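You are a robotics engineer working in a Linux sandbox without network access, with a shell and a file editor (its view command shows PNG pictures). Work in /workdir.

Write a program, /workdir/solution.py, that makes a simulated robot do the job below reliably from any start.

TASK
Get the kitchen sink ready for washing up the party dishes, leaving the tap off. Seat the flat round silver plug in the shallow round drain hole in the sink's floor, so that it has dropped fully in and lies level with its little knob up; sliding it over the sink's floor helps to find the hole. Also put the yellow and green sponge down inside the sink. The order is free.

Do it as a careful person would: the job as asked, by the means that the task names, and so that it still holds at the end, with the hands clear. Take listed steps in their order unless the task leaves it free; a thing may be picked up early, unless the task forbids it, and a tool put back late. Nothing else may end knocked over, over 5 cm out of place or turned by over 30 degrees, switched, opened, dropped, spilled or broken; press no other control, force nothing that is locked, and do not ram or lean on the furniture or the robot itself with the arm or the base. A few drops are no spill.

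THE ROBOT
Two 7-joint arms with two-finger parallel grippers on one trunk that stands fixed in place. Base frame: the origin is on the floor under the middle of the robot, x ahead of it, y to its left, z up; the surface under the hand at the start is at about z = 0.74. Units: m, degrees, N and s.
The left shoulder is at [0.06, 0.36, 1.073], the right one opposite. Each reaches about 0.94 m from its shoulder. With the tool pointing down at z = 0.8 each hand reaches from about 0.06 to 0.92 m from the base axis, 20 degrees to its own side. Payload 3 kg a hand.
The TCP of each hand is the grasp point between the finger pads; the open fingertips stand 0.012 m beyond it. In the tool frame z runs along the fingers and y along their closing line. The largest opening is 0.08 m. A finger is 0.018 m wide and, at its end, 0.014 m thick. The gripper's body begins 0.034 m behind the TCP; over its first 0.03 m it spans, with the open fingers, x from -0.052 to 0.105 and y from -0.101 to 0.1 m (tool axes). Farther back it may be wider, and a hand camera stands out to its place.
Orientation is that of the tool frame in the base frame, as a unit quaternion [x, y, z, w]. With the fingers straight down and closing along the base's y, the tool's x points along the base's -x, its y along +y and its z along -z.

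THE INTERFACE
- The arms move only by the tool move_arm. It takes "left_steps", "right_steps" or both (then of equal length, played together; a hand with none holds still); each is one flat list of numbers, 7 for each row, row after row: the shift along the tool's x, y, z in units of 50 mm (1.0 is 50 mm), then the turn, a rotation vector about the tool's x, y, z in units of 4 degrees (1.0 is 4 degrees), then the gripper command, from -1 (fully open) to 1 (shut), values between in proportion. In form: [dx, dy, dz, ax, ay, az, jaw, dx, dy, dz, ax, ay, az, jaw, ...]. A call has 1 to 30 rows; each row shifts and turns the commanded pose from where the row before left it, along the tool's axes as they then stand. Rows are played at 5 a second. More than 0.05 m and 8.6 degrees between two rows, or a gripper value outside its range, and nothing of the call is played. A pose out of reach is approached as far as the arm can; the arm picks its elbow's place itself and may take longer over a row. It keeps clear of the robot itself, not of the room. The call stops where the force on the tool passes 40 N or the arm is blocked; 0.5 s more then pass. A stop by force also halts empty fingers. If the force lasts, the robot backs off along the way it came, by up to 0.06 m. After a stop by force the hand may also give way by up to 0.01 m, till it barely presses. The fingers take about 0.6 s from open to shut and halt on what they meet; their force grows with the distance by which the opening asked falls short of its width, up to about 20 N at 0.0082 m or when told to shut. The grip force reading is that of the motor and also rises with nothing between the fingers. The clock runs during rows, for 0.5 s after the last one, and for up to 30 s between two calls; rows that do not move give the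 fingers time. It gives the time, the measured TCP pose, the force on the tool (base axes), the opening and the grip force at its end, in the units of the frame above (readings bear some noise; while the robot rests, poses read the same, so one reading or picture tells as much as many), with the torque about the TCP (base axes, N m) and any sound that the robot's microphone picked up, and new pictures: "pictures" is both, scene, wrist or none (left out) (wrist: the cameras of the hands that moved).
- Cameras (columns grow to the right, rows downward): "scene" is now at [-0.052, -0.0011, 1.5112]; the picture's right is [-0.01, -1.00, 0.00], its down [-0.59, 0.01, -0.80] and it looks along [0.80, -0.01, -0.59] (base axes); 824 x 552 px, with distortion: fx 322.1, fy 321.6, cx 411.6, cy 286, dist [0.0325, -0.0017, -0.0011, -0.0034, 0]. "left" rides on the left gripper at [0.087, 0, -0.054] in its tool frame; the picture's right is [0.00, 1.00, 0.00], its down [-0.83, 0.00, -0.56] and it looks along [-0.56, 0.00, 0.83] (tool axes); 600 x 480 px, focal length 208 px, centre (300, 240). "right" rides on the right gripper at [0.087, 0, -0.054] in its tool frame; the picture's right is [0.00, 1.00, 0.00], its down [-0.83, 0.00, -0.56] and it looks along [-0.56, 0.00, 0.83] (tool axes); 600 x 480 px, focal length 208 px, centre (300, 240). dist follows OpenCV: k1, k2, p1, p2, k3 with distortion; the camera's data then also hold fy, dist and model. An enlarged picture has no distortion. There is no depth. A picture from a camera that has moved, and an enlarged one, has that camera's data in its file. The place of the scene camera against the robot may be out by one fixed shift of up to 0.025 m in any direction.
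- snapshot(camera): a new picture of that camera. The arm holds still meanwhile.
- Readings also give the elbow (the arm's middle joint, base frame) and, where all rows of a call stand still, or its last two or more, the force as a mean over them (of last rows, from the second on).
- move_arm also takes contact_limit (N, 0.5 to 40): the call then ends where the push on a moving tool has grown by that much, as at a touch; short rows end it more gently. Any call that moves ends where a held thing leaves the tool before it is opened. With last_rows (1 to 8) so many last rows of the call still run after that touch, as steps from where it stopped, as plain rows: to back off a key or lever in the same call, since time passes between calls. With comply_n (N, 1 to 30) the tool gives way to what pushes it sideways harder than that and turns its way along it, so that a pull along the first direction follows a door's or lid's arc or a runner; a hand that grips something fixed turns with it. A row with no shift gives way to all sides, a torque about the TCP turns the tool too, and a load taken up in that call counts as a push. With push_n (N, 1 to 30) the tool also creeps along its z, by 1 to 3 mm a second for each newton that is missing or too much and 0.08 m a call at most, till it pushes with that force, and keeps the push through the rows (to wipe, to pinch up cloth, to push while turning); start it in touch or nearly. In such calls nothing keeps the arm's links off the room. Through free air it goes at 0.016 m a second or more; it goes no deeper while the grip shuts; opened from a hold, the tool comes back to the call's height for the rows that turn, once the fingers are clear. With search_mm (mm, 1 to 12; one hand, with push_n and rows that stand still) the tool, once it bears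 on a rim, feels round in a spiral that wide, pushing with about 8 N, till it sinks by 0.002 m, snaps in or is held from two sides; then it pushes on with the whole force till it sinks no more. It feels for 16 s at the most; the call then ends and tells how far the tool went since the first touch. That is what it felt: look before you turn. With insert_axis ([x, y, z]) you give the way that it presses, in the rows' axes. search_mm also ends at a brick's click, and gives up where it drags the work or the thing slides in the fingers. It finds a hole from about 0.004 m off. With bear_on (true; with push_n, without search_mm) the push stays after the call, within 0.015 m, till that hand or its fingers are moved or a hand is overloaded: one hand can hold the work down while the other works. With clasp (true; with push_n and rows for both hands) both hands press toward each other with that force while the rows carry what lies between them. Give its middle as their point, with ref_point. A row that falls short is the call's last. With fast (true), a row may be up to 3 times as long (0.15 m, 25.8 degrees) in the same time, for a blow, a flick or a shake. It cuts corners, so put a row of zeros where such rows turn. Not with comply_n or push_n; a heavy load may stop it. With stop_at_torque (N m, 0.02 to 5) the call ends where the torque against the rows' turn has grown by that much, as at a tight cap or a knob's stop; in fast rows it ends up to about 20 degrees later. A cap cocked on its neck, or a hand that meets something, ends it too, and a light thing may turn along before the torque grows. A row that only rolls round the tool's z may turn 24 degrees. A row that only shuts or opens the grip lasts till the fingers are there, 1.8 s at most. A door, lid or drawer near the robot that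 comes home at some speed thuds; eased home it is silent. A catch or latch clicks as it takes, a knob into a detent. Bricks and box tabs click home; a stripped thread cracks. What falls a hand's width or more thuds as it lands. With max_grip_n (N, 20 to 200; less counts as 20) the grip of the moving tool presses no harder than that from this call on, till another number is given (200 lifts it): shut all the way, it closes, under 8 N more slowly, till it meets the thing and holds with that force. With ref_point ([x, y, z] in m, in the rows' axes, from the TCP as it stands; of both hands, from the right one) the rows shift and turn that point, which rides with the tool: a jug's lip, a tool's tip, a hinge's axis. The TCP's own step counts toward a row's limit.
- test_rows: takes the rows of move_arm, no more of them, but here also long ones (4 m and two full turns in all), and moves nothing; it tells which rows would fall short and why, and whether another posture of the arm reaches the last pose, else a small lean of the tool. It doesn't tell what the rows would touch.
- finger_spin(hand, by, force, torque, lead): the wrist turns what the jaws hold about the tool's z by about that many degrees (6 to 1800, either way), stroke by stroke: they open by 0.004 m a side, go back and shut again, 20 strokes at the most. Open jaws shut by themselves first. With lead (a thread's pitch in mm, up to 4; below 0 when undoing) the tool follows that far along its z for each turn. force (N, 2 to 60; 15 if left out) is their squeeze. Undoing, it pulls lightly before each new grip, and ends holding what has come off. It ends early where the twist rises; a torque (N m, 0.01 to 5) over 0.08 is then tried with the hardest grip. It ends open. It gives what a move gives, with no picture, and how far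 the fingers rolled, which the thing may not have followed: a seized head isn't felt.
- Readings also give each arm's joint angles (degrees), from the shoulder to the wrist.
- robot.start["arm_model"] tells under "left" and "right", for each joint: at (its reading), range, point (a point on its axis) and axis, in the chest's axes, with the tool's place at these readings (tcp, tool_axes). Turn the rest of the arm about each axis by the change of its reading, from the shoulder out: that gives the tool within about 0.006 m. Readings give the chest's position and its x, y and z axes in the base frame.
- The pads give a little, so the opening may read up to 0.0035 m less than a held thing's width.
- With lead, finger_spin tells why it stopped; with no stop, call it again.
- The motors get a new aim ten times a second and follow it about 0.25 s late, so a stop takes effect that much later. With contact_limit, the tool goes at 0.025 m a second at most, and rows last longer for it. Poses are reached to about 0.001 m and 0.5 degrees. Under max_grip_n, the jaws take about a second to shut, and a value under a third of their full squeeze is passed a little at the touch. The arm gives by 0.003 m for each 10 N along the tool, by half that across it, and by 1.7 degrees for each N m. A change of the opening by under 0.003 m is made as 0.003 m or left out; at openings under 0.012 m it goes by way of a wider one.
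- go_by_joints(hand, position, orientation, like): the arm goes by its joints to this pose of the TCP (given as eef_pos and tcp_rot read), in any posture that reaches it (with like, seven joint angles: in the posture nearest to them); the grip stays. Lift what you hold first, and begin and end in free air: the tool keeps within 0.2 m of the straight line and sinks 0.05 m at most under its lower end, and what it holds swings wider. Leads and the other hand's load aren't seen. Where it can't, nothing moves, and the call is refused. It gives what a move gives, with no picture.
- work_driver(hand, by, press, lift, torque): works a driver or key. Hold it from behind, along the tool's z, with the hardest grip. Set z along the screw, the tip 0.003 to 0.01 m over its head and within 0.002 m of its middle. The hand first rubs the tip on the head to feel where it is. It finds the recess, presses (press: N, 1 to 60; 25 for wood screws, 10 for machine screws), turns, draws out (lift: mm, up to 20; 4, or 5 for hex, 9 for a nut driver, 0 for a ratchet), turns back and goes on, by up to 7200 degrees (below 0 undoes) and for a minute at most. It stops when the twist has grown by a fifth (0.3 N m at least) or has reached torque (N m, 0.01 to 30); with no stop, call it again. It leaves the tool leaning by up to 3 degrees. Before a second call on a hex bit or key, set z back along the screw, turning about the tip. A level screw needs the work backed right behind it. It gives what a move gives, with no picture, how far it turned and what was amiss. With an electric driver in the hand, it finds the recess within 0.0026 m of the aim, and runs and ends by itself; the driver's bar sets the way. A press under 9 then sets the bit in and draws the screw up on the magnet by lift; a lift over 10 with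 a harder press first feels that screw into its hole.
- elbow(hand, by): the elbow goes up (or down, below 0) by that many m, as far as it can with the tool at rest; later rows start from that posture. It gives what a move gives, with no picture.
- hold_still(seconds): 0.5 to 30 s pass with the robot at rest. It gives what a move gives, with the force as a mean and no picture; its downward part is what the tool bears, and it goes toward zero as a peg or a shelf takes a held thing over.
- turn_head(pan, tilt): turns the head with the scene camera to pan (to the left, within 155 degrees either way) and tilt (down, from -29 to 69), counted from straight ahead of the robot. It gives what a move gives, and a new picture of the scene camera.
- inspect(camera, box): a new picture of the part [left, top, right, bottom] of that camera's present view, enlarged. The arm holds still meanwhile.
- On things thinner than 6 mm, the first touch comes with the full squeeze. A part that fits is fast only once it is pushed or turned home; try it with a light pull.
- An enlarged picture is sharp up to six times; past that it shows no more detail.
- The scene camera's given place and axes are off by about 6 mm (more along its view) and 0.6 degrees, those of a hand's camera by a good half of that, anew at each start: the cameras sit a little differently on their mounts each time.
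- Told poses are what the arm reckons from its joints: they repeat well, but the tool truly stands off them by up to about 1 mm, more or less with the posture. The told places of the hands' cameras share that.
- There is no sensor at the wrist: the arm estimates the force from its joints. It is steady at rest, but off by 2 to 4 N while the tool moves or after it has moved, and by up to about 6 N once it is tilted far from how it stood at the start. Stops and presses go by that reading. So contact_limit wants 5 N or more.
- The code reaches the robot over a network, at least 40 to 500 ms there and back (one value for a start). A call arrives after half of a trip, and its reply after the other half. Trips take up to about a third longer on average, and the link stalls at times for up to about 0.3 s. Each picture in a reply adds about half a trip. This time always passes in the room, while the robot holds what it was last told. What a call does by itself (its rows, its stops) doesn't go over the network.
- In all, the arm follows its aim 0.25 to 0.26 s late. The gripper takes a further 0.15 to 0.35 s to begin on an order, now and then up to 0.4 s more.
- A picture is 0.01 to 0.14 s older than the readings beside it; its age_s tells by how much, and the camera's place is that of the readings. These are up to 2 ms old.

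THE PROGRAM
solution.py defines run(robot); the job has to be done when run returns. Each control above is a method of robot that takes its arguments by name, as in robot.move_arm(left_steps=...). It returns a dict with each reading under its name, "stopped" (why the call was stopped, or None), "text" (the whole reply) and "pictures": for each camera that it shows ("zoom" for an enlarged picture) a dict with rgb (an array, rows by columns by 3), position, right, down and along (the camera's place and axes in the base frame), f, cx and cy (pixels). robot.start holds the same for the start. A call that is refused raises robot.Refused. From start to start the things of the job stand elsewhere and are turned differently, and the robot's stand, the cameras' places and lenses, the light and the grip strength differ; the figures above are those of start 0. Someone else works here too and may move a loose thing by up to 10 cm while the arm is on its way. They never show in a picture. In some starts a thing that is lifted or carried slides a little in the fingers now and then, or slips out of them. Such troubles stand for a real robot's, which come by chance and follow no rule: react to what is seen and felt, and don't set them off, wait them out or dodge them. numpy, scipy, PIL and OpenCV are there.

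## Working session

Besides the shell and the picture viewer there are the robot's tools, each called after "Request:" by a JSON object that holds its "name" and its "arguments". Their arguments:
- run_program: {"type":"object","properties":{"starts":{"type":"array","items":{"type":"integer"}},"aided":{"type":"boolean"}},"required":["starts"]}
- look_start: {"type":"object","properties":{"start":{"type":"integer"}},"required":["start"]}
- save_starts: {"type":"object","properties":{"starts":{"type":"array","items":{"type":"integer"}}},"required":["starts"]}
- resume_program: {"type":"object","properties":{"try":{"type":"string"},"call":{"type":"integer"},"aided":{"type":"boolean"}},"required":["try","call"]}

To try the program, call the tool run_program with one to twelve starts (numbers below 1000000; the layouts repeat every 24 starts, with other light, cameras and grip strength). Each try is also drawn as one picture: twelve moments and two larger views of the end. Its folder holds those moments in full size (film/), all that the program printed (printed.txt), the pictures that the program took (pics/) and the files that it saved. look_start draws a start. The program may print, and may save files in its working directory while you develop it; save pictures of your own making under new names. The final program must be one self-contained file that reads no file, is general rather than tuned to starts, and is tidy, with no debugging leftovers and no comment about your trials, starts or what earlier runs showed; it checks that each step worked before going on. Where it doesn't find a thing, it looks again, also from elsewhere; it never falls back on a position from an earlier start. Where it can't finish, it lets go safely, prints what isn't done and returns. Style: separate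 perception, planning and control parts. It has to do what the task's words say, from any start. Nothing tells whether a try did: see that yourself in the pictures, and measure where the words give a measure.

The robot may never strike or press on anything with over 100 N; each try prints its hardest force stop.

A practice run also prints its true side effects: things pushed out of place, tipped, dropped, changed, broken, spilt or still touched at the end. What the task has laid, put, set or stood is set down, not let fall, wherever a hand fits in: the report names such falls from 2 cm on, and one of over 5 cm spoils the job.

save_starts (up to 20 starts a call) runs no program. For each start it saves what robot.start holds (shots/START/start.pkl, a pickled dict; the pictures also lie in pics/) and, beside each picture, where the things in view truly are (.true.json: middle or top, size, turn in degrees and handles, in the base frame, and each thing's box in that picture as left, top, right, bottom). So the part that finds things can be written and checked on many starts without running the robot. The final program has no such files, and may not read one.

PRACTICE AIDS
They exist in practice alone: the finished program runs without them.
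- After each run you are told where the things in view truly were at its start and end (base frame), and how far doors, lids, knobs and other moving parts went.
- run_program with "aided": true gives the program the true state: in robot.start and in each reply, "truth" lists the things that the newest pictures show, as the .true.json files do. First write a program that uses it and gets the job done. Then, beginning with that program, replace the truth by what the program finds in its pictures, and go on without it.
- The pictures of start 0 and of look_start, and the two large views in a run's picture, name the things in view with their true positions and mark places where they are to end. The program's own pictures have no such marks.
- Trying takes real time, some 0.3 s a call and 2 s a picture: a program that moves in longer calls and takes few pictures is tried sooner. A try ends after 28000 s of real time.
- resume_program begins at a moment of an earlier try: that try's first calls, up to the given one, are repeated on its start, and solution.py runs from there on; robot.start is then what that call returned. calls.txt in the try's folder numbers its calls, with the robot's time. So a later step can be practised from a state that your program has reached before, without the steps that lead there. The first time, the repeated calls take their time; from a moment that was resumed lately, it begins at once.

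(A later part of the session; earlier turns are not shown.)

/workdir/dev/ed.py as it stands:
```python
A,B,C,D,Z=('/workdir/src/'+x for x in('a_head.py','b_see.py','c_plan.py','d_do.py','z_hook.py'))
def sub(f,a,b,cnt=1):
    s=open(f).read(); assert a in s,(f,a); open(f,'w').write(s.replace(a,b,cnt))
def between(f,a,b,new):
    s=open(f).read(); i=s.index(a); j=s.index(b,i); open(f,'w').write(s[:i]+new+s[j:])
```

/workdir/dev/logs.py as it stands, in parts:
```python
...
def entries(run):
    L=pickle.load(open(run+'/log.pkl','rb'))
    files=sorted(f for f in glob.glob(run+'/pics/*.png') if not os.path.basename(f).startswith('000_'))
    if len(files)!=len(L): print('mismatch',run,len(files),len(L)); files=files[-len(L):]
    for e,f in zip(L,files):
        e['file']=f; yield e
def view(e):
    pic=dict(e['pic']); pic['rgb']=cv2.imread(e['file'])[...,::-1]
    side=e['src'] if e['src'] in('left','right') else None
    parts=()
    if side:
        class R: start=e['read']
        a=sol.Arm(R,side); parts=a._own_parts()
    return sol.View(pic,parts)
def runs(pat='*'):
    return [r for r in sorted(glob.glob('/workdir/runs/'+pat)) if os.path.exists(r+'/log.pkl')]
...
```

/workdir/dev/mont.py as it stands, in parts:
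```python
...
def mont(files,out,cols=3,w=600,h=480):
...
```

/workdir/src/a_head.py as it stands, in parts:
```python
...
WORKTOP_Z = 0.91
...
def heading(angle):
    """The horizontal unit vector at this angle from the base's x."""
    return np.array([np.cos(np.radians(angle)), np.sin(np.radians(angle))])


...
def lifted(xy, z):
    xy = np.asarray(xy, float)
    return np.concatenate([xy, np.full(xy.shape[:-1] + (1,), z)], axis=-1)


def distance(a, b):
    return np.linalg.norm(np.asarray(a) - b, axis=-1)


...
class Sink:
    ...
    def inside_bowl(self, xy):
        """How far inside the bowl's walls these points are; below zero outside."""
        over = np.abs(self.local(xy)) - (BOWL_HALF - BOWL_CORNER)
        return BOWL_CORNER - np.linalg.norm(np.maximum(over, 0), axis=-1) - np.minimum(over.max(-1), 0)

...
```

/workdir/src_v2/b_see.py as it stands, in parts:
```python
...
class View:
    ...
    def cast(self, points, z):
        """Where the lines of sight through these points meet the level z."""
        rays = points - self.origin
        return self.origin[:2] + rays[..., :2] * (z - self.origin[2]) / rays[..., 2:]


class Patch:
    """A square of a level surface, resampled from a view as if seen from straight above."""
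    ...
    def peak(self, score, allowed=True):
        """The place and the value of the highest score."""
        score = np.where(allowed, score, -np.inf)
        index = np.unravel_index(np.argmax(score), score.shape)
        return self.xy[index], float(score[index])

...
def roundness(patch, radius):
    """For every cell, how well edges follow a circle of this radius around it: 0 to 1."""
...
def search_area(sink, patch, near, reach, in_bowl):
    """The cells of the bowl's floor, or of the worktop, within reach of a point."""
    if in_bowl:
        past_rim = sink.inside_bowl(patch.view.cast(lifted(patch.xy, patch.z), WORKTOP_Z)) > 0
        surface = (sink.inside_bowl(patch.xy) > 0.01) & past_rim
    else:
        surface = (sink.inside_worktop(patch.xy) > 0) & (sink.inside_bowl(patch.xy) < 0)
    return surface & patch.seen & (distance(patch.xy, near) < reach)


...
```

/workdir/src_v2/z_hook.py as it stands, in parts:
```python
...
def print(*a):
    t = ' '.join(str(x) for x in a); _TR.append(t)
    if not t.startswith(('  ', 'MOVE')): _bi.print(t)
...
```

```bash
cd /workdir && cut -c1-175 runs/017_start48/trace.txt | grep -v "see .* sponge" | sed -n 8,150p
```

```text
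  #9 t20.3 l rows 12  -> [0.7243, 0.1648, 1.2008] w 0.0800 F [0.1, 0.2, 0.3] E [0.28, 0.3, 1.31] 
    see #11 plug top r0.015 [0.8141 0.1447] err [-0.9, 3.7] true [0.815, 0.141, 0.923] tilt 0 top None
MOVE plug left DRAG stage [0.795 0.134 0.928] y-151 p0 -> [0.724 0.098 0.928] y-151 p0 gaps 0.045 0.045
  #13 t26.3 l rows 20  -> [0.723, 0.1561, 1.1998] w 0.0800 F [0.7, -0.9, -0.2] E [0.28, 0.31, 1.31] 
  #14 t35.9 l rows 23 12 -> [0.7958, 0.1333, 0.9887] w 0.0800 F [0.5, 0.2, 0.4] E [0.34, 0.29, 1.22] 
    see #15 plug top r0.040 [0.8178 0.1413] err [2.8, 0.3] true [0.815, 0.141, 0.923] tilt 0 top None
  #16 t37.3 l rows 3  -> [0.7994, 0.1299, 0.9643] w 0.0800 F [0.0, -0.3, -0.3] E [0.35, 0.29, 1.21] 
  #17 t38.5 l rows 1  -> [0.7998, 0.1309, 0.9641] w 0.0296 F [-0.1, -0.9, 0.0] E [0.35, 0.29, 1.21] 
  #18 t42.2 l rows 14 6 -> [0.7999, 0.13, 0.9286] w 0.0296 F [0.4, -1.2, 1.3] E [0.35, 0.29, 1.2] stopped in row 14 (left hand): the force on the tool changed by as much as wa
  #19 t43.4 l rows 2 6 -> [0.7998, 0.1302, 0.9287] w 0.0296 F [1.0, -0.2, 0.6] E [0.35, 0.29, 1.2] stopped in row 2 (left hand): the force on the tool changed by as much as wa
  #20 t46.0 l rows 10  -> [0.7246, 0.0969, 0.9262] w 0.0296 F [0.7, -0.4, -0.9] E [0.31, 0.29, 1.27] 
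  #21 t47.4 l rows 4  -> [0.7249, 0.0967, 0.9564] w 0.0296 F [0.2, 0.3, -1.1] E [0.31, 0.3, 1.28] 
  #22 t49.0 l rows 1  -> [0.7245, 0.0967, 0.957] w 0.0800 F [0.0, 0.1, -1.5] E [0.31, 0.3, 1.28] 
  #23 t50.6 l rows 5  -> [0.7247, 0.0969, 0.9962] w 0.0800 F [0.3, -0.7, -0.8] E [0.3, 0.3, 1.29] 
  #24 t56.6 l rows 27  -> [0.6513, 0.1265, 1.1998] w 0.0800 F [-0.6, -0.2, -0.6] E [0.21, 0.3, 1.36] 
    see #26 plug top r0.015 [0.7879 0.1314] err [-0.1, 3.4] true [0.788, 0.128, 0.923] tilt 0 top None
MOVE plug left DRAG stage [0.766 0.132 0.928] y-2 p0 -> [0.689 0.153 0.928] y-2 p0 gaps 0.045 0.045
  #28 t59.0 l rows 3  -> [0.7233, 0.1457, 1.2002] w 0.0800 F [0.2, 0.2, 1.1] E [0.28, 0.29, 1.3] 
  #29 t68.2 l rows 22 12 -> [0.7667, 0.1334, 0.989] w 0.0800 F [0.2, -1.5, 0.7] E [0.32, 0.28, 1.26] 
    see #30 plug top r0.040 [0.7853 0.1297] err [-2.7, 1.7] true [0.788, 0.128, 0.923] tilt 0 top None
  #31 t69.7 l rows 3  -> [0.7637, 0.1316, 0.9634] w 0.0800 F [-0.5, 0.5, 1.1] E [0.32, 0.28, 1.26] 
  #32 t71.2 l rows 1  -> [0.7638, 0.1316, 0.9636] w 0.0296 F [-0.8, 0.5, 0.8] E [0.32, 0.28, 1.26] 
  #33 t74.8 l rows 14 6 -> [0.7638, 0.1313, 0.9287] w 0.0296 F [1.1, -0.8, 0.9] E [0.32, 0.28, 1.25] stopped in row 14 (left hand): the force on the tool changed by as much as
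  #34 t75.9 l rows 2 6 -> [0.7638, 0.1312, 0.9286] w 0.0296 F [0.9, -1.4, 1.0] E [0.32, 0.28, 1.25] stopped in row 2 (left hand): the force on the tool changed by as much as w
  #35 t78.3 l rows 9  -> [0.6893, 0.1528, 0.9288] w 0.0296 F [3.5, -1.3, 3.7] E [0.27, 0.29, 1.31] 
  #36 t79.8 l rows 4  -> [0.6887, 0.1529, 0.9561] w 0.0296 F [0.7, 0.5, 0.1] E [0.26, 0.3, 1.32] 
  #37 t81.2 l rows 1  -> [0.6887, 0.1528, 0.9562] w 0.0796 F [0.5, -0.7, -0.6] E [0.26, 0.3, 1.32] 
  #38 t82.8 l rows 5  -> [0.6886, 0.1528, 0.9968] w 0.0796 F [0.6, -0.1, 0.3] E [0.25, 0.3, 1.33] 
  #39 t85.3 l rows 9  -> [0.6124, 0.1774, 1.1994] w 0.0796 F [0.6, 0.3, -0.2] E [0.16, 0.33, 1.38] 
    see #41 plug top r0.015 [0.7147 0.1526] err [-0.3, 3.6] true [0.715, 0.149, 0.923] tilt 0 top None
MOVE plug left grip stage [0.715 0.153 0.93 ] y-138 p0 -> [0.557 0.205 0.93 ] y-138 p0 gaps 0.047 0.047
  #43 t91.1 l rows 20  -> [0.7141, 0.1519, 1.1997] w 0.0796 F [0.6, 0.0, 0.9] E [0.27, 0.31, 1.32] 
  #44 t100.1 l rows 21 12 -> [0.7147, 0.1523, 0.9902] w 0.0796 F [-0.2, -0.1, 1.1] E [0.28, 0.31, 1.31] 
    see #45 plug top r0.040 [0.7177 0.1495] err [2.7, 0.5] true [0.715, 0.149, 0.923] tilt 0 top None
  #46 t101.6 l rows 3  -> [0.7174, 0.1494, 0.9651] w 0.0796 F [-0.4, -0.2, -0.2] E [0.29, 0.31, 1.3] 
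  #47 t103.3 l rows 3 12 -> [0.7175, 0.1493, 0.9368] w 0.0796 F [0.9, 0.2, 1.3] E [0.3, 0.31, 1.29] 
    see #48 plug top r0.040 [0.7201 0.1508] err [5.1, 1.8] true [0.715, 0.149, 0.923] tilt 0 top None
    in place plug True err [2.7, 0.5] true [0.715, 0.149, 0.923] tilt 0 top None
  #49 t104.8 l rows 1  -> [0.7174, 0.1494, 0.9369] w 0.0396 F [0.9, 0.2, 1.4] E [0.3, 0.31, 1.29] 
  #50 t106.3 l rows 4 6 -> [0.7174, 0.1495, 0.9284] w 0.0396 F [-1.3, 0.4, 5.3] E [0.3, 0.31, 1.29] 
  #51 t107.1 l rows 1  -> [0.7174, 0.1495, 0.9284] w 0.0396 F [-1.6, 0.5, 4.6] E [0.3, 0.31, 1.29] 
  #52 t108.3 l rows 1  -> [0.7176, 0.1495, 0.9284] w 0.0200 F [-1.0, -0.2, 3.8] E [0.3, 0.31, 1.29] 
  #53 t110.0 l rows 5  -> [0.7172, 0.1498, 0.9767] w 0.0000 F [0.8, 1.0, -0.4] E [0.28, 0.31, 1.31] stopped in row 5 (left hand): the held thing left the tool; the commanded p
  #54 t111.4 l rows 1  -> [0.7172, 0.1498, 0.9771] w 0.0800 F [0.9, 1.1, -0.5] E [0.28, 0.31, 1.31] 
  #55 t112.8 l rows 4  -> [0.7171, 0.1499, 1.0172] w 0.0800 F [0.4, -0.3, 0.5] E [0.28, 0.31, 1.31] 
Trying the plug again: it slipped out of the fingers.
  #56 t118.5 l rows 25  -> [0.6408, 0.1742, 1.2002] w 0.0800 F [1.0, -0.4, 0.2] E [0.18, 0.32, 1.37] 
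    see #58 plug top r0.015 [0.7144 0.1515] err [-0.6, 3.5] true [0.715, 0.148, 0.923] tilt 0 top None
MOVE plug left grip stage [0.714 0.151 0.93 ] y-138 p0 -> [0.561 0.202 0.93 ] y-138 p0 gaps 0.047 0.047
  #60 t124.2 l rows 20  -> [0.7138, 0.1516, 1.2002] w 0.0800 F [-1.7, 0.1, -0.1] E [0.27, 0.31, 1.32] 
  #61 t133.2 l rows 21 12 -> [0.7139, 0.1512, 0.9903] w 0.0800 F [-0.5, -0.1, 0.5] E [0.28, 0.31, 1.31] 
    see #62 plug top r0.040 [0.7171 0.1481] err [2.1, 0.1] true [0.715, 0.148, 0.923] tilt 0 top None
  #63 t134.7 l rows 3  -> [0.7163, 0.1484, 0.9652] w 0.0800 F [-0.5, -0.3, 0.0] E [0.29, 0.31, 1.3] 
  #64 t136.4 l rows 3 12 -> [0.7164, 0.1478, 0.9373] w 0.0800 F [0.6, -0.4, 0.1] E [0.29, 0.31, 1.29] 
    see #65 plug top r0.040 [0.7201 0.1505] err [5.1, 2.5] true [0.715, 0.148, 0.923] tilt 0 top None
    in place plug True err [2.1, 0.1] true [0.715, 0.148, 0.923] tilt 0 top None
  #66 t138.1 l rows 1  -> [0.7163, 0.1478, 0.9374] w 0.0400 F [0.6, -0.3, 0.5] E [0.29, 0.31, 1.29] 
  #67 t139.6 l rows 4 6 -> [0.7162, 0.1478, 0.9288] w 0.0400 F [-0.8, -0.3, 4.4] E [0.3, 0.31, 1.29] 
  #68 t140.4 l rows 1  -> [0.7162, 0.1479, 0.9288] w 0.0400 F [-0.6, -0.3, 3.7] E [0.3, 0.31, 1.29] 
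  #69 t141.8 l rows 1  -> [0.7161, 0.148, 0.9289] w 0.0200 F [-0.5, 0.6, 4.0] E [0.3, 0.31, 1.29] 
  #70 t143.1 l rows 5  -> [0.7169, 0.148, 0.9717] w 0.0000 F [-0.6, -0.1, -0.6] E [0.29, 0.31, 1.3] stopped in row 5 (left hand): the held thing left the tool; the commanded p
  #71 t144.8 l rows 1  -> [0.717, 0.1482, 0.9717] w 0.0800 F [0.5, -0.9, -0.3] E [0.29, 0.31, 1.3] 
  #72 t146.5 l rows 5  -> [0.7164, 0.1483, 1.0117] w 0.0800 F [0.4, -1.7, -1.0] E [0.28, 0.31, 1.31] 
Trying the plug again: it slipped out of the fingers.
  #73 t152.2 l rows 25  -> [0.6405, 0.1724, 1.2005] w 0.0800 F [0.0, -1.1, -0.5] E [0.18, 0.32, 1.37] 
    see #75 plug top r0.015 [0.7142 0.1517] err [-0.8, 3.7] true [0.715, 0.148, 0.923] tilt 0 top None
MOVE plug left grip stage [0.714 0.152 0.93 ] y-138 p0 -> [0.561 0.2   0.93 ] y-138 p0 gaps 0.047 0.047
  #77 t157.9 l rows 20  -> [0.7141, 0.1517, 1.2003] w 0.0800 F [1.2, 0.7, 0.4] E [0.27, 0.31, 1.32] 
  #78 t166.9 l rows 21 12 -> [0.7141, 0.1509, 0.9904] w 0.0800 F [-0.2, -0.3, 0.8] E [0.28, 0.31, 1.31] 
    see #79 plug top r0.040 [0.7169 0.149 ] err [1.9, 1.0] true [0.715, 0.148, 0.923] tilt 0 top None
  #80 t168.3 l rows 3  -> [0.7157, 0.1487, 0.9651] w 0.0800 F [-0.5, 0.2, 1.3] E [0.29, 0.31, 1.3] 
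  #81 t170.1 l rows 3 12 -> [0.7164, 0.1482, 0.9376] w 0.0800 F [0.8, -0.5, 0.3] E [0.29, 0.31, 1.29] 
    see #82 plug top r0.040 [0.7183 0.1493] err [3.3, 1.3] true [0.715, 0.148, 0.923] tilt 0 top None
    in place plug True err [1.9, 1.0] true [0.715, 0.148, 0.923] tilt 0 top None
  #83 t171.7 l rows 1  -> [0.7164, 0.1482, 0.9377] w 0.0400 F [0.7, -0.1, 0.2] E [0.29, 0.31, 1.29] 
  #84 t173.1 l rows 4 6 -> [0.7167, 0.1485, 0.9285] w 0.0400 F [-0.6, 0.2, 4.5] E [0.3, 0.31, 1.29] 
  #85 t173.9 l rows 1  -> [0.7167, 0.1485, 0.9285] w 0.0400 F [0.4, -0.3, 3.0] E [0.3, 0.31, 1.29] 
  #86 t174.9 l rows 1  -> [0.7163, 0.1486, 0.9285] w 0.0324 F [0.9, -0.4, 1.2] E [0.3, 0.31, 1.29] stopped in row 1 (left hand): the force on the tool passed its limit at 40 N
  #87 t176.3 l rows 1  -> [0.7164, 0.1485, 0.9289] w 0.0796 F [0.8, 0.1, -0.2] E [0.3, 0.31, 1.29] 
  #88 t178.0 l rows 5  -> [0.7166, 0.1489, 0.9692] w 0.0796 F [0.3, -0.1, -0.5] E [0.29, 0.31, 1.3] 
Trying the plug again: the fingers do not hold it.
  #89 t183.8 l rows 26  -> [0.6405, 0.1739, 1.2015] w 0.0796 F [0.7, -0.6, 0.3] E [0.18, 0.32, 1.37] 
    see #91 plug top r0.015 [0.7149 0.1512] err [-0.1, 3.2] true [0.715, 0.148, 0.923] tilt 0 top None
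MOVE plug left grip stage [0.715 0.151 0.93 ] y-138 p0 -> [0.561 0.201 0.93 ] y-138 p0 gaps 0.047 0.047
  #93 t189.5 l rows 20  -> [0.7144, 0.1509, 1.2012] w 0.0796 F [0.1, 0.1, -0.3] E [0.27, 0.31, 1.32] 
  #94 t198.5 l rows 21 12 -> [0.7147, 0.1506, 0.9915] w 0.0796 F [0.8, -0.2, 1.2] E [0.28, 0.31, 1.31] 
    see #95 plug top r0.040 [0.7174 0.1475] err [2.4, -0.5] true [0.715, 0.148, 0.923] tilt 0 top None
  #96 t200.0 l rows 3  -> [0.7173, 0.1471, 0.9667] w 0.0796 F [-0.2, -0.1, 0.6] E [0.29, 0.31, 1.3] 
  #97 t201.7 l rows 3 12 -> [0.7171, 0.1474, 0.9389] w 0.0796 F [0.8, -0.7, 0.9] E [0.3, 0.31, 1.29] 
    see #98 plug top r0.040 [0.7201 0.1497] err [5.1, 1.7] true [0.715, 0.148, 0.923] tilt 0 top None
    in place plug True err [2.4, -0.5] true [0.715, 0.148, 0.923] tilt 0 top None
  #99 t203.2 l rows 1  -> [0.717, 0.1474, 0.9387] w 0.0396 F [0.6, -0.4, 0.9] E [0.3, 0.31, 1.29] 
  #100 t204.8 l rows 4 6 -> [0.7169, 0.1472, 0.9287] w 0.0396 F [-0.8, 0.5, 3.2] E [0.3, 0.31, 1.29] 
  #101 t205.6 l rows 1  -> [0.7168, 0.1472, 0.9287] w 0.0396 F [-0.4, 0.3, 1.1] E [0.3, 0.31, 1.29] 
  #102 t206.8 l rows 1  -> [0.7168, 0.1472, 0.929] w 0.0200 F [-0.8, 0.0, 1.4] E [0.3, 0.31, 1.29] 
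  #103 t208.5 l rows 5  -> [0.7174, 0.1478, 0.9789] w 0.0200 F [-0.8, 0.8, -1.3] E [0.29, 0.31, 1.3] 
  #104 t210.5 l rows 6  -> [0.5608, 0.2015, 0.9568] w 0.0200 F [1.0, -0.4, -0.5] E [0.17, 0.33, 1.38] 
  #105 t213.5 l rows 11 6 -> [0.5608, 0.2016, 0.9292] w 0.0200 F [0.0, 0.1, 0.7] E [0.18, 0.33, 1.37] stopped in row 11 (left hand): the force on the tool changed by as much a
  #106 t214.6 l rows 2 6 -> [0.5607, 0.2014, 0.9292] w 0.0200 F [-1.3, -0.2, -0.8] E [0.18, 0.33, 1.38] stopped in row 2 (left hand): the force on the tool changed by as much 
  #107 t216.3 l rows 1  -> [0.5608, 0.2015, 0.9292] w 0.0800 F [-1.3, -0.3, -0.3] E [0.18, 0.33, 1.38] 
  #108 t217.9 l rows 5  -> [0.5604, 0.2015, 0.9692] w 0.0800 F [-0.6, 0.1, -1.5] E [0.16, 0.33, 1.38] 
  #109 t223.7 l rows 26  -> [0.3597, 0.4207, 1.2688] w 0.0800 F [-0.6, -0.7, 0.1] E [-0.08, 0.27, 1.36] 
  #110 t228.1 r rows 15  -> [0.5059, 0.1404, 1.1996] w 0.0800 F [-1.1, -1.3, -0.7] E [0.21, -0.23, 1.33] 
    see #112 plug top r0.015 [0.5574 0.2011] err [-2.6, 0.1] true [0.56, 0.201, 0.923] tilt 0 top None
MOVE plug right grip final [0.557 0.201 0.93 ] y48 p0 -> [ 0.821 -0.287  0.76 ] y46 p0 gaps 0.047 0.050
  #114 t230.8 r rows 1  -> [0.5187, 0.1594, 1.1995] w 0.0800 F [-1.0, -1.8, -0.4] E [0.23, -0.21, 1.31] 
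  #115 t240.8 r rows 22 12 -> [0.5557, 0.2009, 0.9897] w 0.0800 F [-0.1, -1.6, 0.5] E [0.27, -0.18, 1.25] 
    see #116 plug top r0.040 None true [0.619, 0.255, 0.923] tilt 0 top None
  #117 t242.7 r rows 5  -> [0.555, 0.201, 1.0297] w 0.0800 F [-1.7, -1.4, -0.8] E [0.26, -0.18, 1.25] 
Trying the plug again: it is no longer where it was seen.
  #118 t244.5 r rows 6  -> [0.5028, 0.1414, 1.198] w 0.0800 F [-0.2, -1.2, 0.0] E [0.21, -0.23, 1.33] 
    see #120 plug top r0.015 [0.6144 0.2541] err [-4.6, -0.9] true [0.619, 0.255, 0.923] tilt 0 top None
  #121 t250.0 r rows 15  -> [0.3599, -0.4202, 1.2707] w 0.0800 F [0.0, -0.5, 1.1] E [-0.1, -0.37, 1.36] 
MOVE plug left grip stage [0.614 0.254 0.93 ] y-11 p0 -> [0.561 0.205 0.93 ] y-11 p0 gaps 0.047 0.047
  #123 t252.5 l rows 8  -> [0.6151, 0.2544, 1.1992] w 0.0800 F [-1.1, -0.8, 1.3] E [0.14, 0.34, 1.39] 
  #124 t261.6 l rows 21 12 -> [0.6148, 0.2537, 0.9895] w 0.0800 F [-0.2, 0.0, 0.6] E [0.19, 0.36, 1.37] 
    see #125 plug top r0.040 [0.6169 0.2567] err [-2.1, 1.7] true [0.619, 0.255, 0.923] tilt 0 top None
  #126 t263.0 l rows 3  -> [0.6173, 0.2566, 0.9643] w 0.0800 F [-1.8, -1.2, 1.1] E [0.2, 0.37, 1.37] 
  #127 t264.8 l rows 3 12 -> [0.6174, 0.2568, 0.9368] w 0.0800 F [-1.6, -0.9, 0.6] E [0.22, 0.37, 1.36] 
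    see #128 plug top r0.040 [0.6148 0.2568] err [-4.2, 1.8] true [0.619, 0.255, 0.923] tilt 0 top None
    in place plug True err [-2.1, 1.7] true [0.619, 0.255, 0.923] tilt 0 top None
  #129 t266.2 l rows 1  -> [0.6174, 0.2569, 0.9367] w 0.0400 F [-1.7, -0.6, 0.8] E [0.22, 0.37, 1.36] 
  #130 t267.9 l rows 4 6 -> [0.6173, 0.2567, 0.9287] w 0.0400 F [0.3, -0.7, 2.1] E [0.22, 0.37, 1.36] stopped in row 4 (left hand): the force on the tool changed by as much as
  #131 t269.1 l rows 1 6 -> [0.6173, 0.2566, 0.9287] w 0.0400 F [0.0, -0.5, 1.7] E [0.22, 0.37, 1.36] stopped in row 1 (left hand): the force on the tool changed by as much as
  #132 t269.9 l rows 1  -> [0.6171, 0.2567, 0.9301] w 0.0400 F [0.1, -0.8, 0.8] E [0.22, 0.37, 1.36] 
  #133 t271.1 l rows 1  -> [0.6171, 0.2565, 0.9302] w 0.0192 F [0.3, -0.3, 0.8] E [0.22, 0.37, 1.36] 
  #134 t272.7 l rows 3  -> [0.6165, 0.2568, 0.9547] w 0.0000 F [0.1, 0.1, -0.3] E [0.21, 0.37, 1.36] stopped in row 3 (left hand): the held thing left the tool; the commanded 
  #135 t274.1 l rows 1  -> [0.6165, 0.2568, 0.9547] w 0.0796 F [-0.1, 0.1, -0.1] E [0.21, 0.37, 1.36] 
  #136 t275.7 l rows 5  -> [0.6165, 0.2562, 0.9946] w 0.0796 F [-1.2, -0.2, -0.8] E [0.19, 0.36, 1.37] 
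Trying the plug again: it slipped out of the fingers.
  #137 t278.2 l rows 9  -> [0.5379, 0.2714, 1.1993] w 0.0796 F [-0.3, -0.1, -1.2] E [0.06, 0.32, 1.4] 
    see #139 plug top r0.015 [0.618  0.2591] err [-0.0, 3.1] true [0.618, 0.256, 0.923] tilt 0 top None
MOVE plug left grip stage [0.618 0.259 0.93 ] y-10 p0 -> [0.557 0.205 0.93 ] y-10 p0 gaps 0.047 0.047
  #141 t280.7 l rows 3  -> [0.618, 0.2588, 1.2001] w 0.0796 F [-1.5, 0.2, 0.1] E [0.15, 0.35, 1.39] 
  #142 t289.8 l rows 21 12 -> [0.618, 0.2588, 0.9906] w 0.0796 F [-0.5, -0.3, 1.1] E [0.19, 0.36, 1.37] 
    see #143 plug top r0.040 [0.6167 0.257 ] err [-1.3, 1.0] true [0.618, 0.256, 0.923] tilt 0 top None
  #144 t291.2 l rows 3  -> [0.6165, 0.2571, 0.9655] w 0.0796 F [0.4, 0.5, 0.6] E [0.2, 0.37, 1.37] 
  #145 t293.0 l rows 3 12 -> [0.6162, 0.2567, 0.9375] w 0.0796 F [-0.2, -0.7, 0.4] E [0.22, 0.37, 1.36] 
    see #146 plug top r0.040 [0.6147 0.2574] err [-3.3, 1.4] true [0.618, 0.256, 0.923] tilt 0 top None
    in place plug True err [-1.3, 1.0] true [0.618, 0.256, 0.923] tilt 0 top None
  #147 t294.5 l rows 1  -> [0.6162, 0.257, 0.9374] w 0.0396 F [-0.5, -0.6, 0.2] E [0.22, 0.37, 1.36] 
  #148 t296.1 l rows 4 6 -> [0.6164, 0.2567, 0.9288] w 0.0396 F [0.5, 0.0, 1.1] E [0.22, 0.37, 1.36] stopped in row 4 (left hand): the force on the tool changed by as much as 
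  #149 t297.3 l rows 1 6 -> [0.6163, 0.2568, 0.9288] w 0.0396 F [0.3, -0.4, -0.1] E [0.22, 0.37, 1.36] stopped in row 1 (left hand): the force on the tool changed by as much a
```

```bash
cd /workdir && cut -c1-165 runs/017_start57/trace.txt | grep -v "see .* sponge" | sed -n 42,112p; cat dev/logs.py dev/mont.py
```

```text
    see #46 plug top r0.040 [0.7092 0.0702] err [3.2, 0.2] true [0.706, 0.07, 0.923] tilt 0 top None
  #47 t100.0 r rows 3  -> [0.7093, 0.0706, 0.967] w 0.0799 F [-0.8, -0.4, 1.1] E [0.33, -0.22, 1.2] 
  #48 t101.7 r rows 3 12 -> [0.709, 0.0705, 0.9393] w 0.0799 F [-1.1, 0.6, 1.1] E [0.33, -0.22, 1.19] 
    see #49 plug top r0.040 [0.7077 0.0705] err [1.7, 0.5] true [0.706, 0.07, 0.923] tilt 0 top None
    in place plug True err [3.2, 0.2] true [0.706, 0.07, 0.923] tilt 0 top None
  #50 t103.1 r rows 1  -> [0.7089, 0.0706, 0.9395] w 0.0400 F [-1.1, 0.5, 1.0] E [0.33, -0.22, 1.19] 
  #51 t104.5 r rows 4 6 -> [0.7094, 0.0709, 0.9292] w 0.0400 F [0.9, 1.0, 2.3] E [0.33, -0.22, 1.19] 
  #52 t105.3 r rows 1  -> [0.7093, 0.0708, 0.9292] w 0.0400 F [0.2, 0.9, 1.3] E [0.33, -0.22, 1.19] 
  #53 t106.5 r rows 1  -> [0.7093, 0.0709, 0.9294] w 0.0203 F [0.1, 1.4, 0.9] E [0.33, -0.22, 1.19] 
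  #54 t107.8 r rows 3  -> [0.7086, 0.0704, 0.954] w 0.0203 F [-0.3, 1.8, -1.3] E [0.33, -0.22, 1.2] 
  #55 t111.5 r rows 15  -> [0.8206, -0.2943, 0.7838] w 0.0200 F [-0.1, -1.0, 0.1] E [0.38, -0.37, 1.15] 
  #56 t114.2 r rows 11 6 -> [0.8212, -0.2935, 0.7594] w 0.0200 F [-0.2, -0.6, 1.8] E [0.38, -0.37, 1.13] stopped in row 11 (right hand): the force on the tool change
  #57 t115.5 r rows 2 6 -> [0.8211, -0.2944, 0.7596] w 0.0200 F [-0.2, -0.8, 1.6] E [0.38, -0.37, 1.13] stopped in row 2 (right hand): the force on the tool changed 
  #58 t117.0 r rows 2 12 -> [0.8213, -0.2941, 0.7594] w 0.0200 F [-0.1, -0.4, 1.1] E [0.38, -0.37, 1.13] stopped in row 2 (right hand): the force on the tool changed
  #59 t118.0 r rows 2 12 -> [0.8215, -0.2941, 0.7595] w 0.0200 F [-2.0, -0.6, 8.6] E [0.38, -0.37, 1.13] 
  #60 t119.9 r rows 1  -> [0.8214, -0.2941, 0.7595] w 0.0799 F [-0.1, -0.1, 1.0] E [0.38, -0.37, 1.13] 
  #61 t121.5 r rows 5  -> [0.8207, -0.2945, 0.7936] w 0.0799 F [-0.4, 0.4, 1.1] E [0.38, -0.37, 1.15] 
  #62 t122.3 r rows 1  -> [0.8221, -0.2943, 0.7997] w 0.0799 F [-2.0, 0.2, 1.3] E [0.38, -0.37, 1.15] 
  #63 t128.5 r rows 28  -> [0.7593, -0.2947, 1.0005] w 0.0799 F [-0.7, 0.7, -0.4] E [0.29, -0.34, 1.3] 
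    see drain None err None
    see #66 plug bowl r0.015 [ 0.8166 -0.2982] err [-3.4, -5.2] true [0.82, -0.293, 0.753] tilt 0 top None
  #67 t135.3 r rows 28  -> [0.8216, -0.2937, 0.7961] w 0.0799 F [-1.2, 0.1, 1.1] E [0.38, -0.37, 1.15] 
  #68 t137.0 r rows 3 12 -> [0.8211, -0.2947, 0.7679] w 0.0799 F [-0.9, 1.0, 1.2] E [0.38, -0.37, 1.13] 
    see #69 plug bowl r0.040 [ 0.8374 -0.2917] err [89.4, -11.7] true [0.748, -0.28, 0.753] tilt 0 top None
    in place plug False err [68.6, -18.2] true [0.748, -0.28, 0.753] tilt 0 top None
  #70 t138.8 r rows 5  -> [0.8211, -0.2939, 0.8077] w 0.0799 F [-1.0, 0.2, -0.3] E [0.38, -0.37, 1.16] 
Trying the plug again: it is no longer between the fingers.
  #71 t144.8 r rows 27  -> [0.76, -0.2952, 1.0008] w 0.0799 F [-1.0, 1.4, 0.1] E [0.29, -0.34, 1.3] 
    see drain [ 0.8199 -0.2949] err [-3.1 -4.9]
    see #74 plug bowl r0.015 [ 0.7438 -0.2844] err [-4.2, -4.4] true [0.748, -0.28, 0.753] tilt 0 top None
MOVE plug right grip final [ 0.744 -0.284  0.76 ] y6 p0 -> [ 0.82  -0.295  0.76 ] y1 p0 gaps 0.012 0.050
  #76 t147.9 r rows 8  -> [0.7448, -0.2839, 0.821] w 0.0799 F [-0.3, 1.0, 1.9] E [0.34, -0.34, 1.25] 
    see #77 plug bowl r0.040 [ 0.7463 -0.2834] err [-1.7, -3.4] true [0.748, -0.28, 0.753] tilt 0 top None
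  #78 t149.2 r rows 3  -> [0.7469, -0.2834, 0.7961] w 0.0799 F [0.1, 0.4, 0.9] E [0.34, -0.33, 1.23] 
  #79 t150.9 r rows 3 12 -> [0.7469, -0.2832, 0.7681] w 0.0799 F [-0.2, 1.3, 0.2] E [0.35, -0.33, 1.22] 
    see #80 plug bowl r0.040 None true [0.748, -0.28, 0.753] tilt 0 top None
    in place plug False err [-1.7, -3.4] true [0.748, -0.28, 0.753] tilt 0 top None
  #81 t152.7 r rows 5  -> [0.7467, -0.2834, 0.8081] w 0.0799 F [-0.5, 0.2, -0.8] E [0.34, -0.34, 1.24] 
Trying the plug again: it is no longer between the fingers.
  #82 t154.7 r rows 7  -> [0.7602, -0.2948, 1.0012] w 0.0799 F [0.5, 0.0, 0.4] E [0.29, -0.34, 1.3] 
    see drain [ 0.8199 -0.2944] err [-3.1 -4.4]
    see #85 plug bowl r0.015 [ 0.7437 -0.2838] err [-4.3, -3.8] true [0.748, -0.28, 0.753] tilt 0 top None
MOVE plug right grip final [ 0.744 -0.284  0.76 ] y21 p0 -> [ 0.82  -0.294  0.76 ] y16 p0 gaps 0.012 0.050
  #87 t158.2 r rows 10  -> [0.7441, -0.2831, 0.8216] w 0.0799 F [0.0, 1.4, 1.5] E [0.33, -0.34, 1.25] 
    see #88 plug bowl r0.040 [ 0.7476 -0.2837] err [-0.4, -3.7] true [0.748, -0.28, 0.753] tilt 0 top None
  #89 t159.6 r rows 3  -> [0.7478, -0.2835, 0.7963] w 0.0799 F [-0.4, 0.2, 1.0] E [0.34, -0.34, 1.23] 
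  #90 t161.2 r rows 3 12 -> [0.7479, -0.2831, 0.7683] w 0.0799 F [-0.7, -0.6, 0.3] E [0.35, -0.34, 1.22] 
    see #91 plug bowl r0.040 None true [0.748, -0.28, 0.753] tilt 0 top None
    in place plug False err [-0.4, -3.7] true [0.748, -0.28, 0.753] tilt 0 top None
  #92 t163.0 r rows 5  -> [0.7481, -0.2834, 0.8076] w 0.0799 F [0.6, -0.2, 0.4] E [0.34, -0.34, 1.24] 
Trying the plug again: it is no longer between the fingers.
  #93 t165.4 r rows 9  -> [0.7605, -0.2947, 1.0013] w 0.0799 F [-1.7, 1.2, 0.0] E [0.29, -0.34, 1.3] 
    see drain [ 0.8199 -0.2949] err [-3.1 -4.9]
    see #96 plug bowl r0.015 [ 0.7439 -0.2843] err [-4.1, -4.3] true [0.748, -0.28, 0.753] tilt 0 top None
MOVE plug right grip final [ 0.744 -0.284  0.76 ] y51 p0 -> [ 0.82  -0.295  0.76 ] y46 p0 gaps 0.012 0.050
  #98 t169.9 r rows 15  -> [0.7442, -0.2841, 0.8211] w 0.0799 F [-0.8, 0.1, 0.8] E [0.34, -0.35, 1.25] 
    see #99 plug bowl r0.040 [ 0.7495 -0.2833] err [1.5, -3.3] true [0.748, -0.28, 0.753] tilt 0 top None
  #100 t171.5 r rows 3  -> [0.7495, -0.2829, 0.7966] w 0.0799 F [-0.8, 1.4, 0.8] E [0.35, -0.35, 1.23] 
  #101 t173.2 r rows 3 12 -> [0.7497, -0.2827, 0.7678] w 0.0799 F [-0.3, 0.3, -0.7] E [0.35, -0.35, 1.21] 
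    see #102 plug bowl r0.040 [ 0.7498 -0.2813] err [1.8, -1.3] true [0.748, -0.28, 0.753] tilt 0 top None
    in place plug True err [1.5, -3.3] true [0.748, -0.28, 0.753] tilt 0 top None
  #103 t174.6 r rows 1  -> [0.7496, -0.2827, 0.7678] w 0.0400 F [-0.4, 0.5, -0.5] E [0.35, -0.35, 1.21] 
  #104 t176.0 r rows 4 6 -> [0.7499, -0.2832, 0.7592] w 0.0402 F [-1.6, -0.4, 3.9] E [0.36, -0.35, 1.21] 
  #105 t176.8 r rows 1  -> [0.7499, -0.2832, 0.7592] w 0.0402 F [-0.7, 0.1, 2.8] E [0.36, -0.35, 1.21] 
  #106 t177.8 r rows 1  -> [0.7496, -0.2833, 0.7593] w 0.0329 F [-0.3, -0.5, 2.0] E [0.36, -0.35, 1.21] stopped in row 1 (right hand): the force on the tool passed i
  #107 t179.1 r rows 1  -> [0.7497, -0.2834, 0.7593] w 0.0799 F [0.0, 0.5, 1.4] E [0.36, -0.35, 1.21] 
  #108 t180.7 r rows 5  -> [0.7497, -0.2836, 0.7991] w 0.0799 F [0.4, 0.9, 1.5] E [0.35, -0.35, 1.23] 
Trying the plug again: the fingers do not hold it.
  #109 t184.1 r rows 14  -> [0.76, -0.2964, 0.9985] w 0.0799 F [-1.2, 0.0, -0.2] E [0.29, -0.34, 1.3] 
    see drain [ 0.8194 -0.2944] err [-3.6 -4.4]
    see #112 plug bowl r0.015 [ 0.7482 -0.2883] err [-3.8, -4.3] true [0.752, -0.284, 0.753] tilt 0 top None
"""Load the logged views of a run: yields (entry, View, file)"""
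import pickle,glob,json,os,sys,numpy as np,cv2
sys.path.insert(0,'/workdir')
import importlib
def S():
    src=''.join(open('/workdir/src/'+f).read() for f in ('a_head.py','b_see.py','c_plan.py','d_do.py'))
    import types; m=types.ModuleType('sol'); sys.modules['sol']=m; exec(compile(src,'sol','exec'),m.__dict__); return m
sol=S()
from scipy.spatial.transform import Rotation
def entries(run):
    L=pickle.load(open(run+'/log.pkl','rb'))
    files=sorted(f for f in glob.glob(run+'/pics/*.png') if not os.path.basename(f).startswith('000_'))
    if len(files)!=len(L): print('mismatch',run,len(files),len(L)); files=files[-len(L):]
    for e,f in zip(L,files):
        e['file']=f; yield e
def view(e):
    pic=dict(e['pic']); pic['rgb']=cv2.imread(e['file'])[...,::-1]
    side=e['src'] if e['src'] in('left','right') else None
    parts=()
    if side:
        class R: start=e['read']
        a=sol.Arm(R,side); parts=a._own_parts()
    return sol.View(pic,parts)
def runs(pat='*'):
    return [r for r in sorted(glob.glob('/workdir/runs/'+pat)) if os.path.exists(r+'/log.pkl')]
if __name__=='__main__':
    for r in runs(sys.argv[1]):
        for e in entries(r):
            s=e['src']; rd=e['read']
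            print(e['file'][14:],[(c[0],c[5]) for c in e['calls']], s in('left','right') and (rd[s+'_eef_pos'],rd[s+'_gripper_width']))
import cv2,numpy as np,sys
def mont(files,out,cols=3,w=600,h=480):
    ims=[]
    for f in files:
        im=cv2.imread(f) if isinstance(f,str) else f
        s=min(w/im.shape[1],h/im.shape[0]); im=cv2.resize(im,None,fx=s,fy=s,interpolation=cv2.INTER_AREA if s<1 else cv2.INTER_CUBIC)
        t=np.zeros((h,w,3),np.uint8); t[:im.shape[0],:im.shape[1]]=im[:h,:w]
        if isinstance(f,str): cv2.putText(t,'/'.join(f.split('/')[-3::2]),(4,14),0,0.45,(0,0,255),1)
        ims.append(t)
    while len(ims)%cols: ims.append(np.zeros((h,w,3),np.uint8))
    cv2.imwrite(out,np.vstack([np.hstack(ims[i:i+cols]) for i in range(0,len(ims),cols)]))
if __name__=='__main__':
    a=sys.argv[1:]; cols=3; w=600
    if a[0].isdigit(): cols=int(a.pop(0))
    if a[0].isdigit(): w=int(a.pop(0))
    mont(a,'/tmp/m.png',cols,w,w*4//5)
```

```bash
cd /workdir && python3 - <<'E'
import sys; sys.path.insert(0,'dev')
from logs import *; from mont import mont
f={e['n']:e['file'] for e in entries('runs/017_start57')}
g={e['n']:e['file'] for e in entries('runs/016_start66')}
mont([f[69],f[77],f[80],f[102],g[81],f[66]],'/tmp/m.png',3,600,480)
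E
```

```text
(no output)
```

View /tmp/m.png

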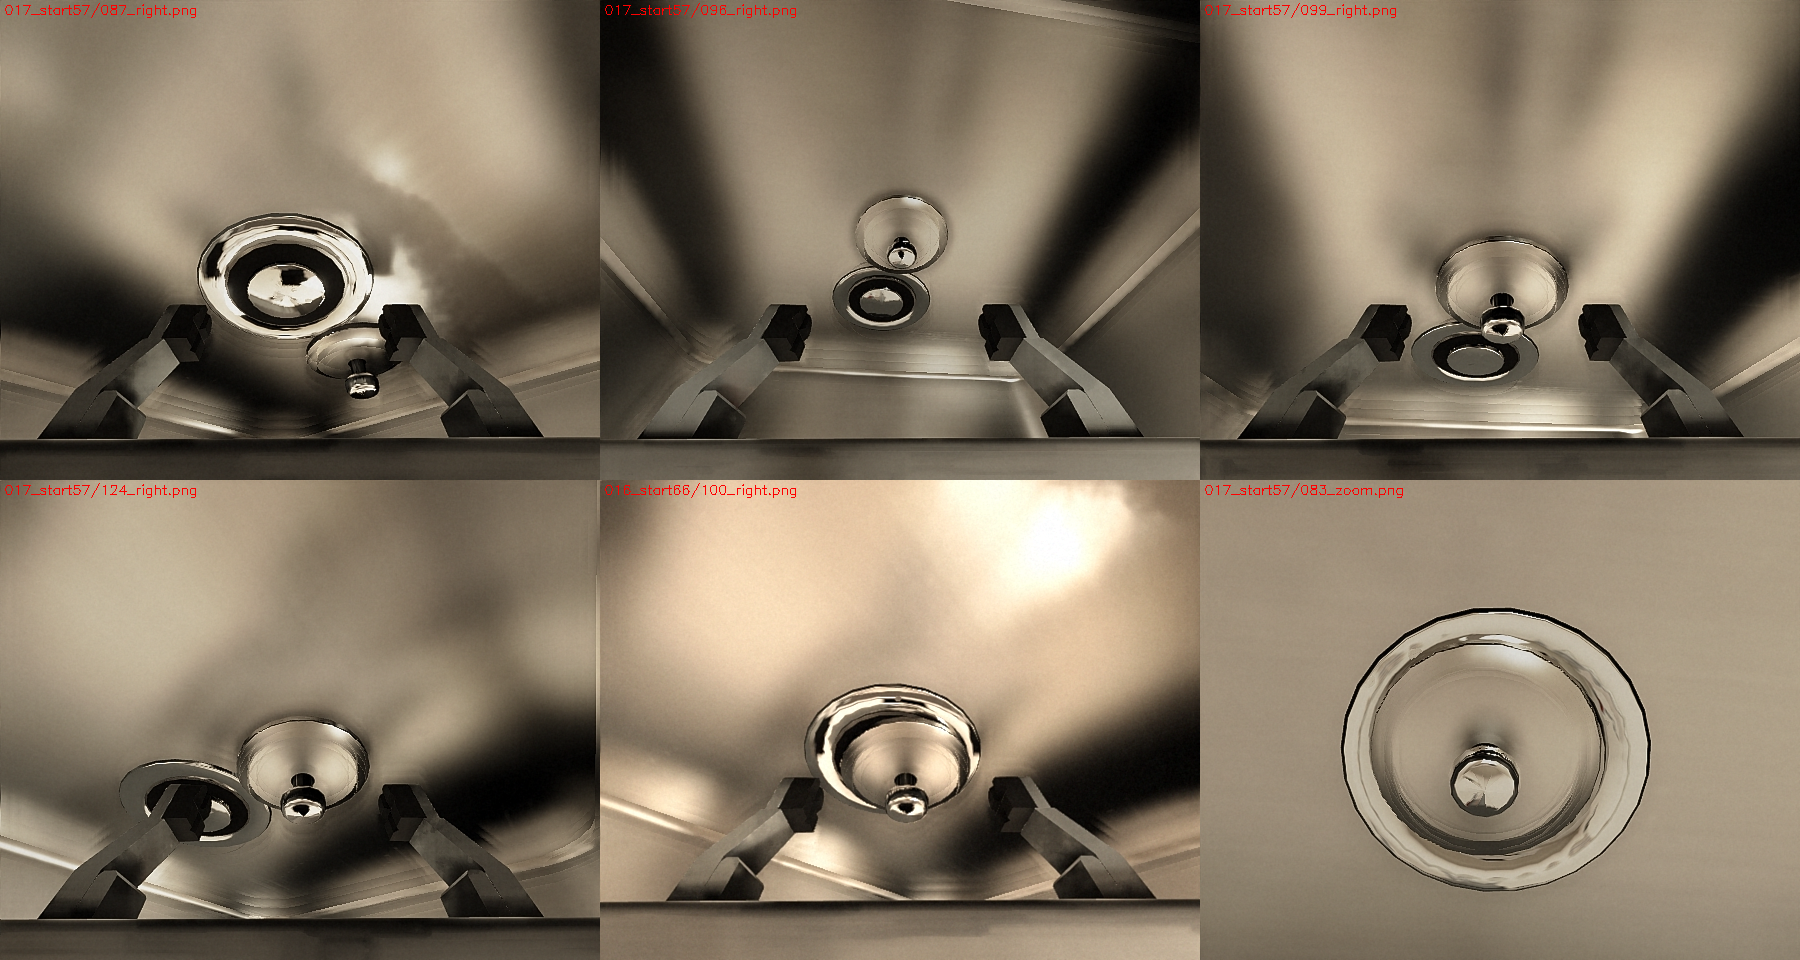

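```bash
cd /workdir && python3 - <<'E'
import sys; sys.path.insert(0,'dev')
from ed import *
sub(B,'''        past_rim = sink.inside_bowl(patch.view.cast(lifted(patch.xy, patch.z), WORKTOP_Z)) > 0
''','''        rim_level = min(WORKTOP_Z, patch.view.origin[2])
        past_rim = sink.inside_bowl(patch.view.cast(lifted(patch.xy, patch.z), rim_level)) > 0
''')
E
cat > dev/t10.py <<'E'
import sys; sys.path.insert(0,'/workdir/dev')
from logs import *
s=sol
for r in runs(sys.argv[1]):
    for e in entries(r):
        side=e['src']
        if side not in('left','right') or e['cam']=='zoom': continue
        p=np.array(e['read'][side+'_eef_pos']); t=e['truth'].get('plug')
        if p[2]>0.8 or not t or t['centre'][2]>0.8: continue
        d=e['truth'].get('kitchen sink plug hole')
        if not d: continue
        true=np.array(d['top'][:2])-t['centre'][:2]
        if np.linalg.norm(true)>0.02: continue
        v=view(e); near=p[:2]
        out=[]
        for z,R in ((0.0,0.045),(0.001,0.045),(0.001,0.044)):
            patch=s.Patch(v,near,0.08,s.FLOOR_Z+z)
            rim,sc=patch.peak(s.roundness(patch,R),s.distance(patch.xy,near)<0.015)
            score=sum(s.roundness(s.Patch(v,near,0.08,s.FLOOR_Z+h,patch.cell),rad) for rad,h in s.PLUG_CIRCLES)
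            pl,sp=patch.peak(score,s.distance(patch.xy,near)<0.012)
            err=(rim-pl-true)*1000
            ax=np.array(v.axes[2][:2]); ax/=np.linalg.norm(ax)
            out.append('%s %.2f'%(np.round([err@ax,np.cross(ax,err)],1),sc))
        print(r[14:],e['n'],'z%.3f w%.3f'%(p[2],e['read'][side+'_gripper_width']),'true',np.round(true*1000),'plug %.2f'%sp,*out)
E
python3 dev/t10.py '*' 2>&1 | grep -v Deprec
```

```text
  out.append('%s %.2f'%(np.round([err@ax,np.cross(ax,err)],1),sc))
013_start13 31 z0.759 w0.020 true [3. 2.] plug 0.98 [6.4 6.7] 0.56 [6.  7.1] 0.57 [4.9 7.5] 0.56
013_start13 33 z0.759 w0.020 true [0. 0.] plug 1.07 [10.3  1. ] 0.56 [9.8 0.6] 0.57 [8.7 1. ] 0.55
013_start22 64 z0.760 w0.020 true [1. 0.] plug 1.01 [ 0.6 -2.2] 0.54 [ 0.6 -2.2] 0.56 [-1.  -2.1] 0.54
013_start7 25 z0.759 w0.019 true [-2.  1.] plug 1.25 [ 8.9 -0.6] 0.66 [ 9.  -1.3] 0.68 [ 8.1 -0.8] 0.65
013_start7 27 z0.759 w0.019 true [0. 1.] plug 1.20 [ 9.2 -1.4] 0.68 [ 8.9 -1.9] 0.68 [ 7.2 -1.5] 0.64
014_start100 69 z0.766 w0.080 true [-1. -3.] plug 1.16 [ 7.3 -9.4] 0.39 [  6.2 -10. ] 0.38 [ 1.7 -0.2] 0.41
014_start104 64 z0.767 w0.080 true [-7. -3.] plug 1.48 [-1.6  0.5] 0.58 [-2.4  0.4] 0.51 [-3.6 -0. ] 0.62
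014_start105 200 z0.767 w0.080 true [-3.  6.] plug 1.08 [ 0.7 -0.2] 0.46 [ 0.7 -0.2] 0.38 [-0.8 -0.7] 0.53
014_start105 216 z0.766 w0.080 true [ 0. -3.] plug 1.23 [ 1.1 -0.4] 0.47 [ 5.5 -8.6] 0.39 [0.1 0.2] 0.53
014_start106 73 z0.768 w0.080 true [-5. -1.] plug 1.20 [  8.1 -13.7] 0.34 [  6.9 -13.5] 0.34 [  7.4 -12.6] 0.35
014_start107 43 z0.766 w0.080 true [-3. -1.] plug 1.21 [ 3.9 -0.4] 0.54 [ 2.3 -0.8] 0.54 [0.3 3.5] 0.52
mismatch /workdir/runs/015_start18 5 4
016_start66 81 z0.765 w0.080 true [ 2. -8.] plug 1.49 [-0.5 -0.1] 0.52 [-1.7  0.3] 0.57 [-1.3 -1.6] 0.52
017_start48 229 z0.767 w0.080 true [-1. -5.] plug 1.27 [ 9.  12.8] 0.37 [ 8.2 13. ] 0.35 [ 11.2 -11.1] 0.38
017_start57 282 z0.768 w0.080 true [4. 3.] plug 1.06 [ 5.5 -3.9] 0.54 [-0.9 -1.4] 0.55 [ 3.9 -3.1] 0.54
017_start66 62 z0.764 w0.080 true [-1. -6.] plug 1.35 [-1.1  0.5] 0.50 [-1.4  0. ] 0.53 [-2.6  0.1] 0.48
```

```bash
cd /workdir && cat > dev/t11.py <<'E'
import sys; sys.path.insert(0,'/workdir/dev')
from logs import *; from mont import mont
s=sol; ims=[]
for r,n in (('013_start13',33),('013_start7',27),('013_start22',64),('014_start106',73),('017_start48',229),('017_start57',282),('014_start100',69),('014_start107',43)):
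    e=[e for e in entries('/workdir/runs/'+r) if e['n']==n][0]; v=view(e); side=e['src']
    near=np.array(e['read'][side+'_eef_pos'][:2])
    p=s.Patch(v,near,0.06,s.FLOOR_Z,0.0003)
    im=np.uint8(p.rgb[...,::-1]).copy(); im[~p.seen]//=3
    for R in (0.034,0.045):
        for a in range(0,360,15):
            c=(0.06+R*s.heading(a))/0.0003; cv2.circle(im,(int(c[1]),int(c[0])),1,(0,0,255),-1)
    ims.append(im)
mont(ims,'/tmp/m.png',4,400,400)
E
python3 dev/t11.py
```

```text
(no output)
```

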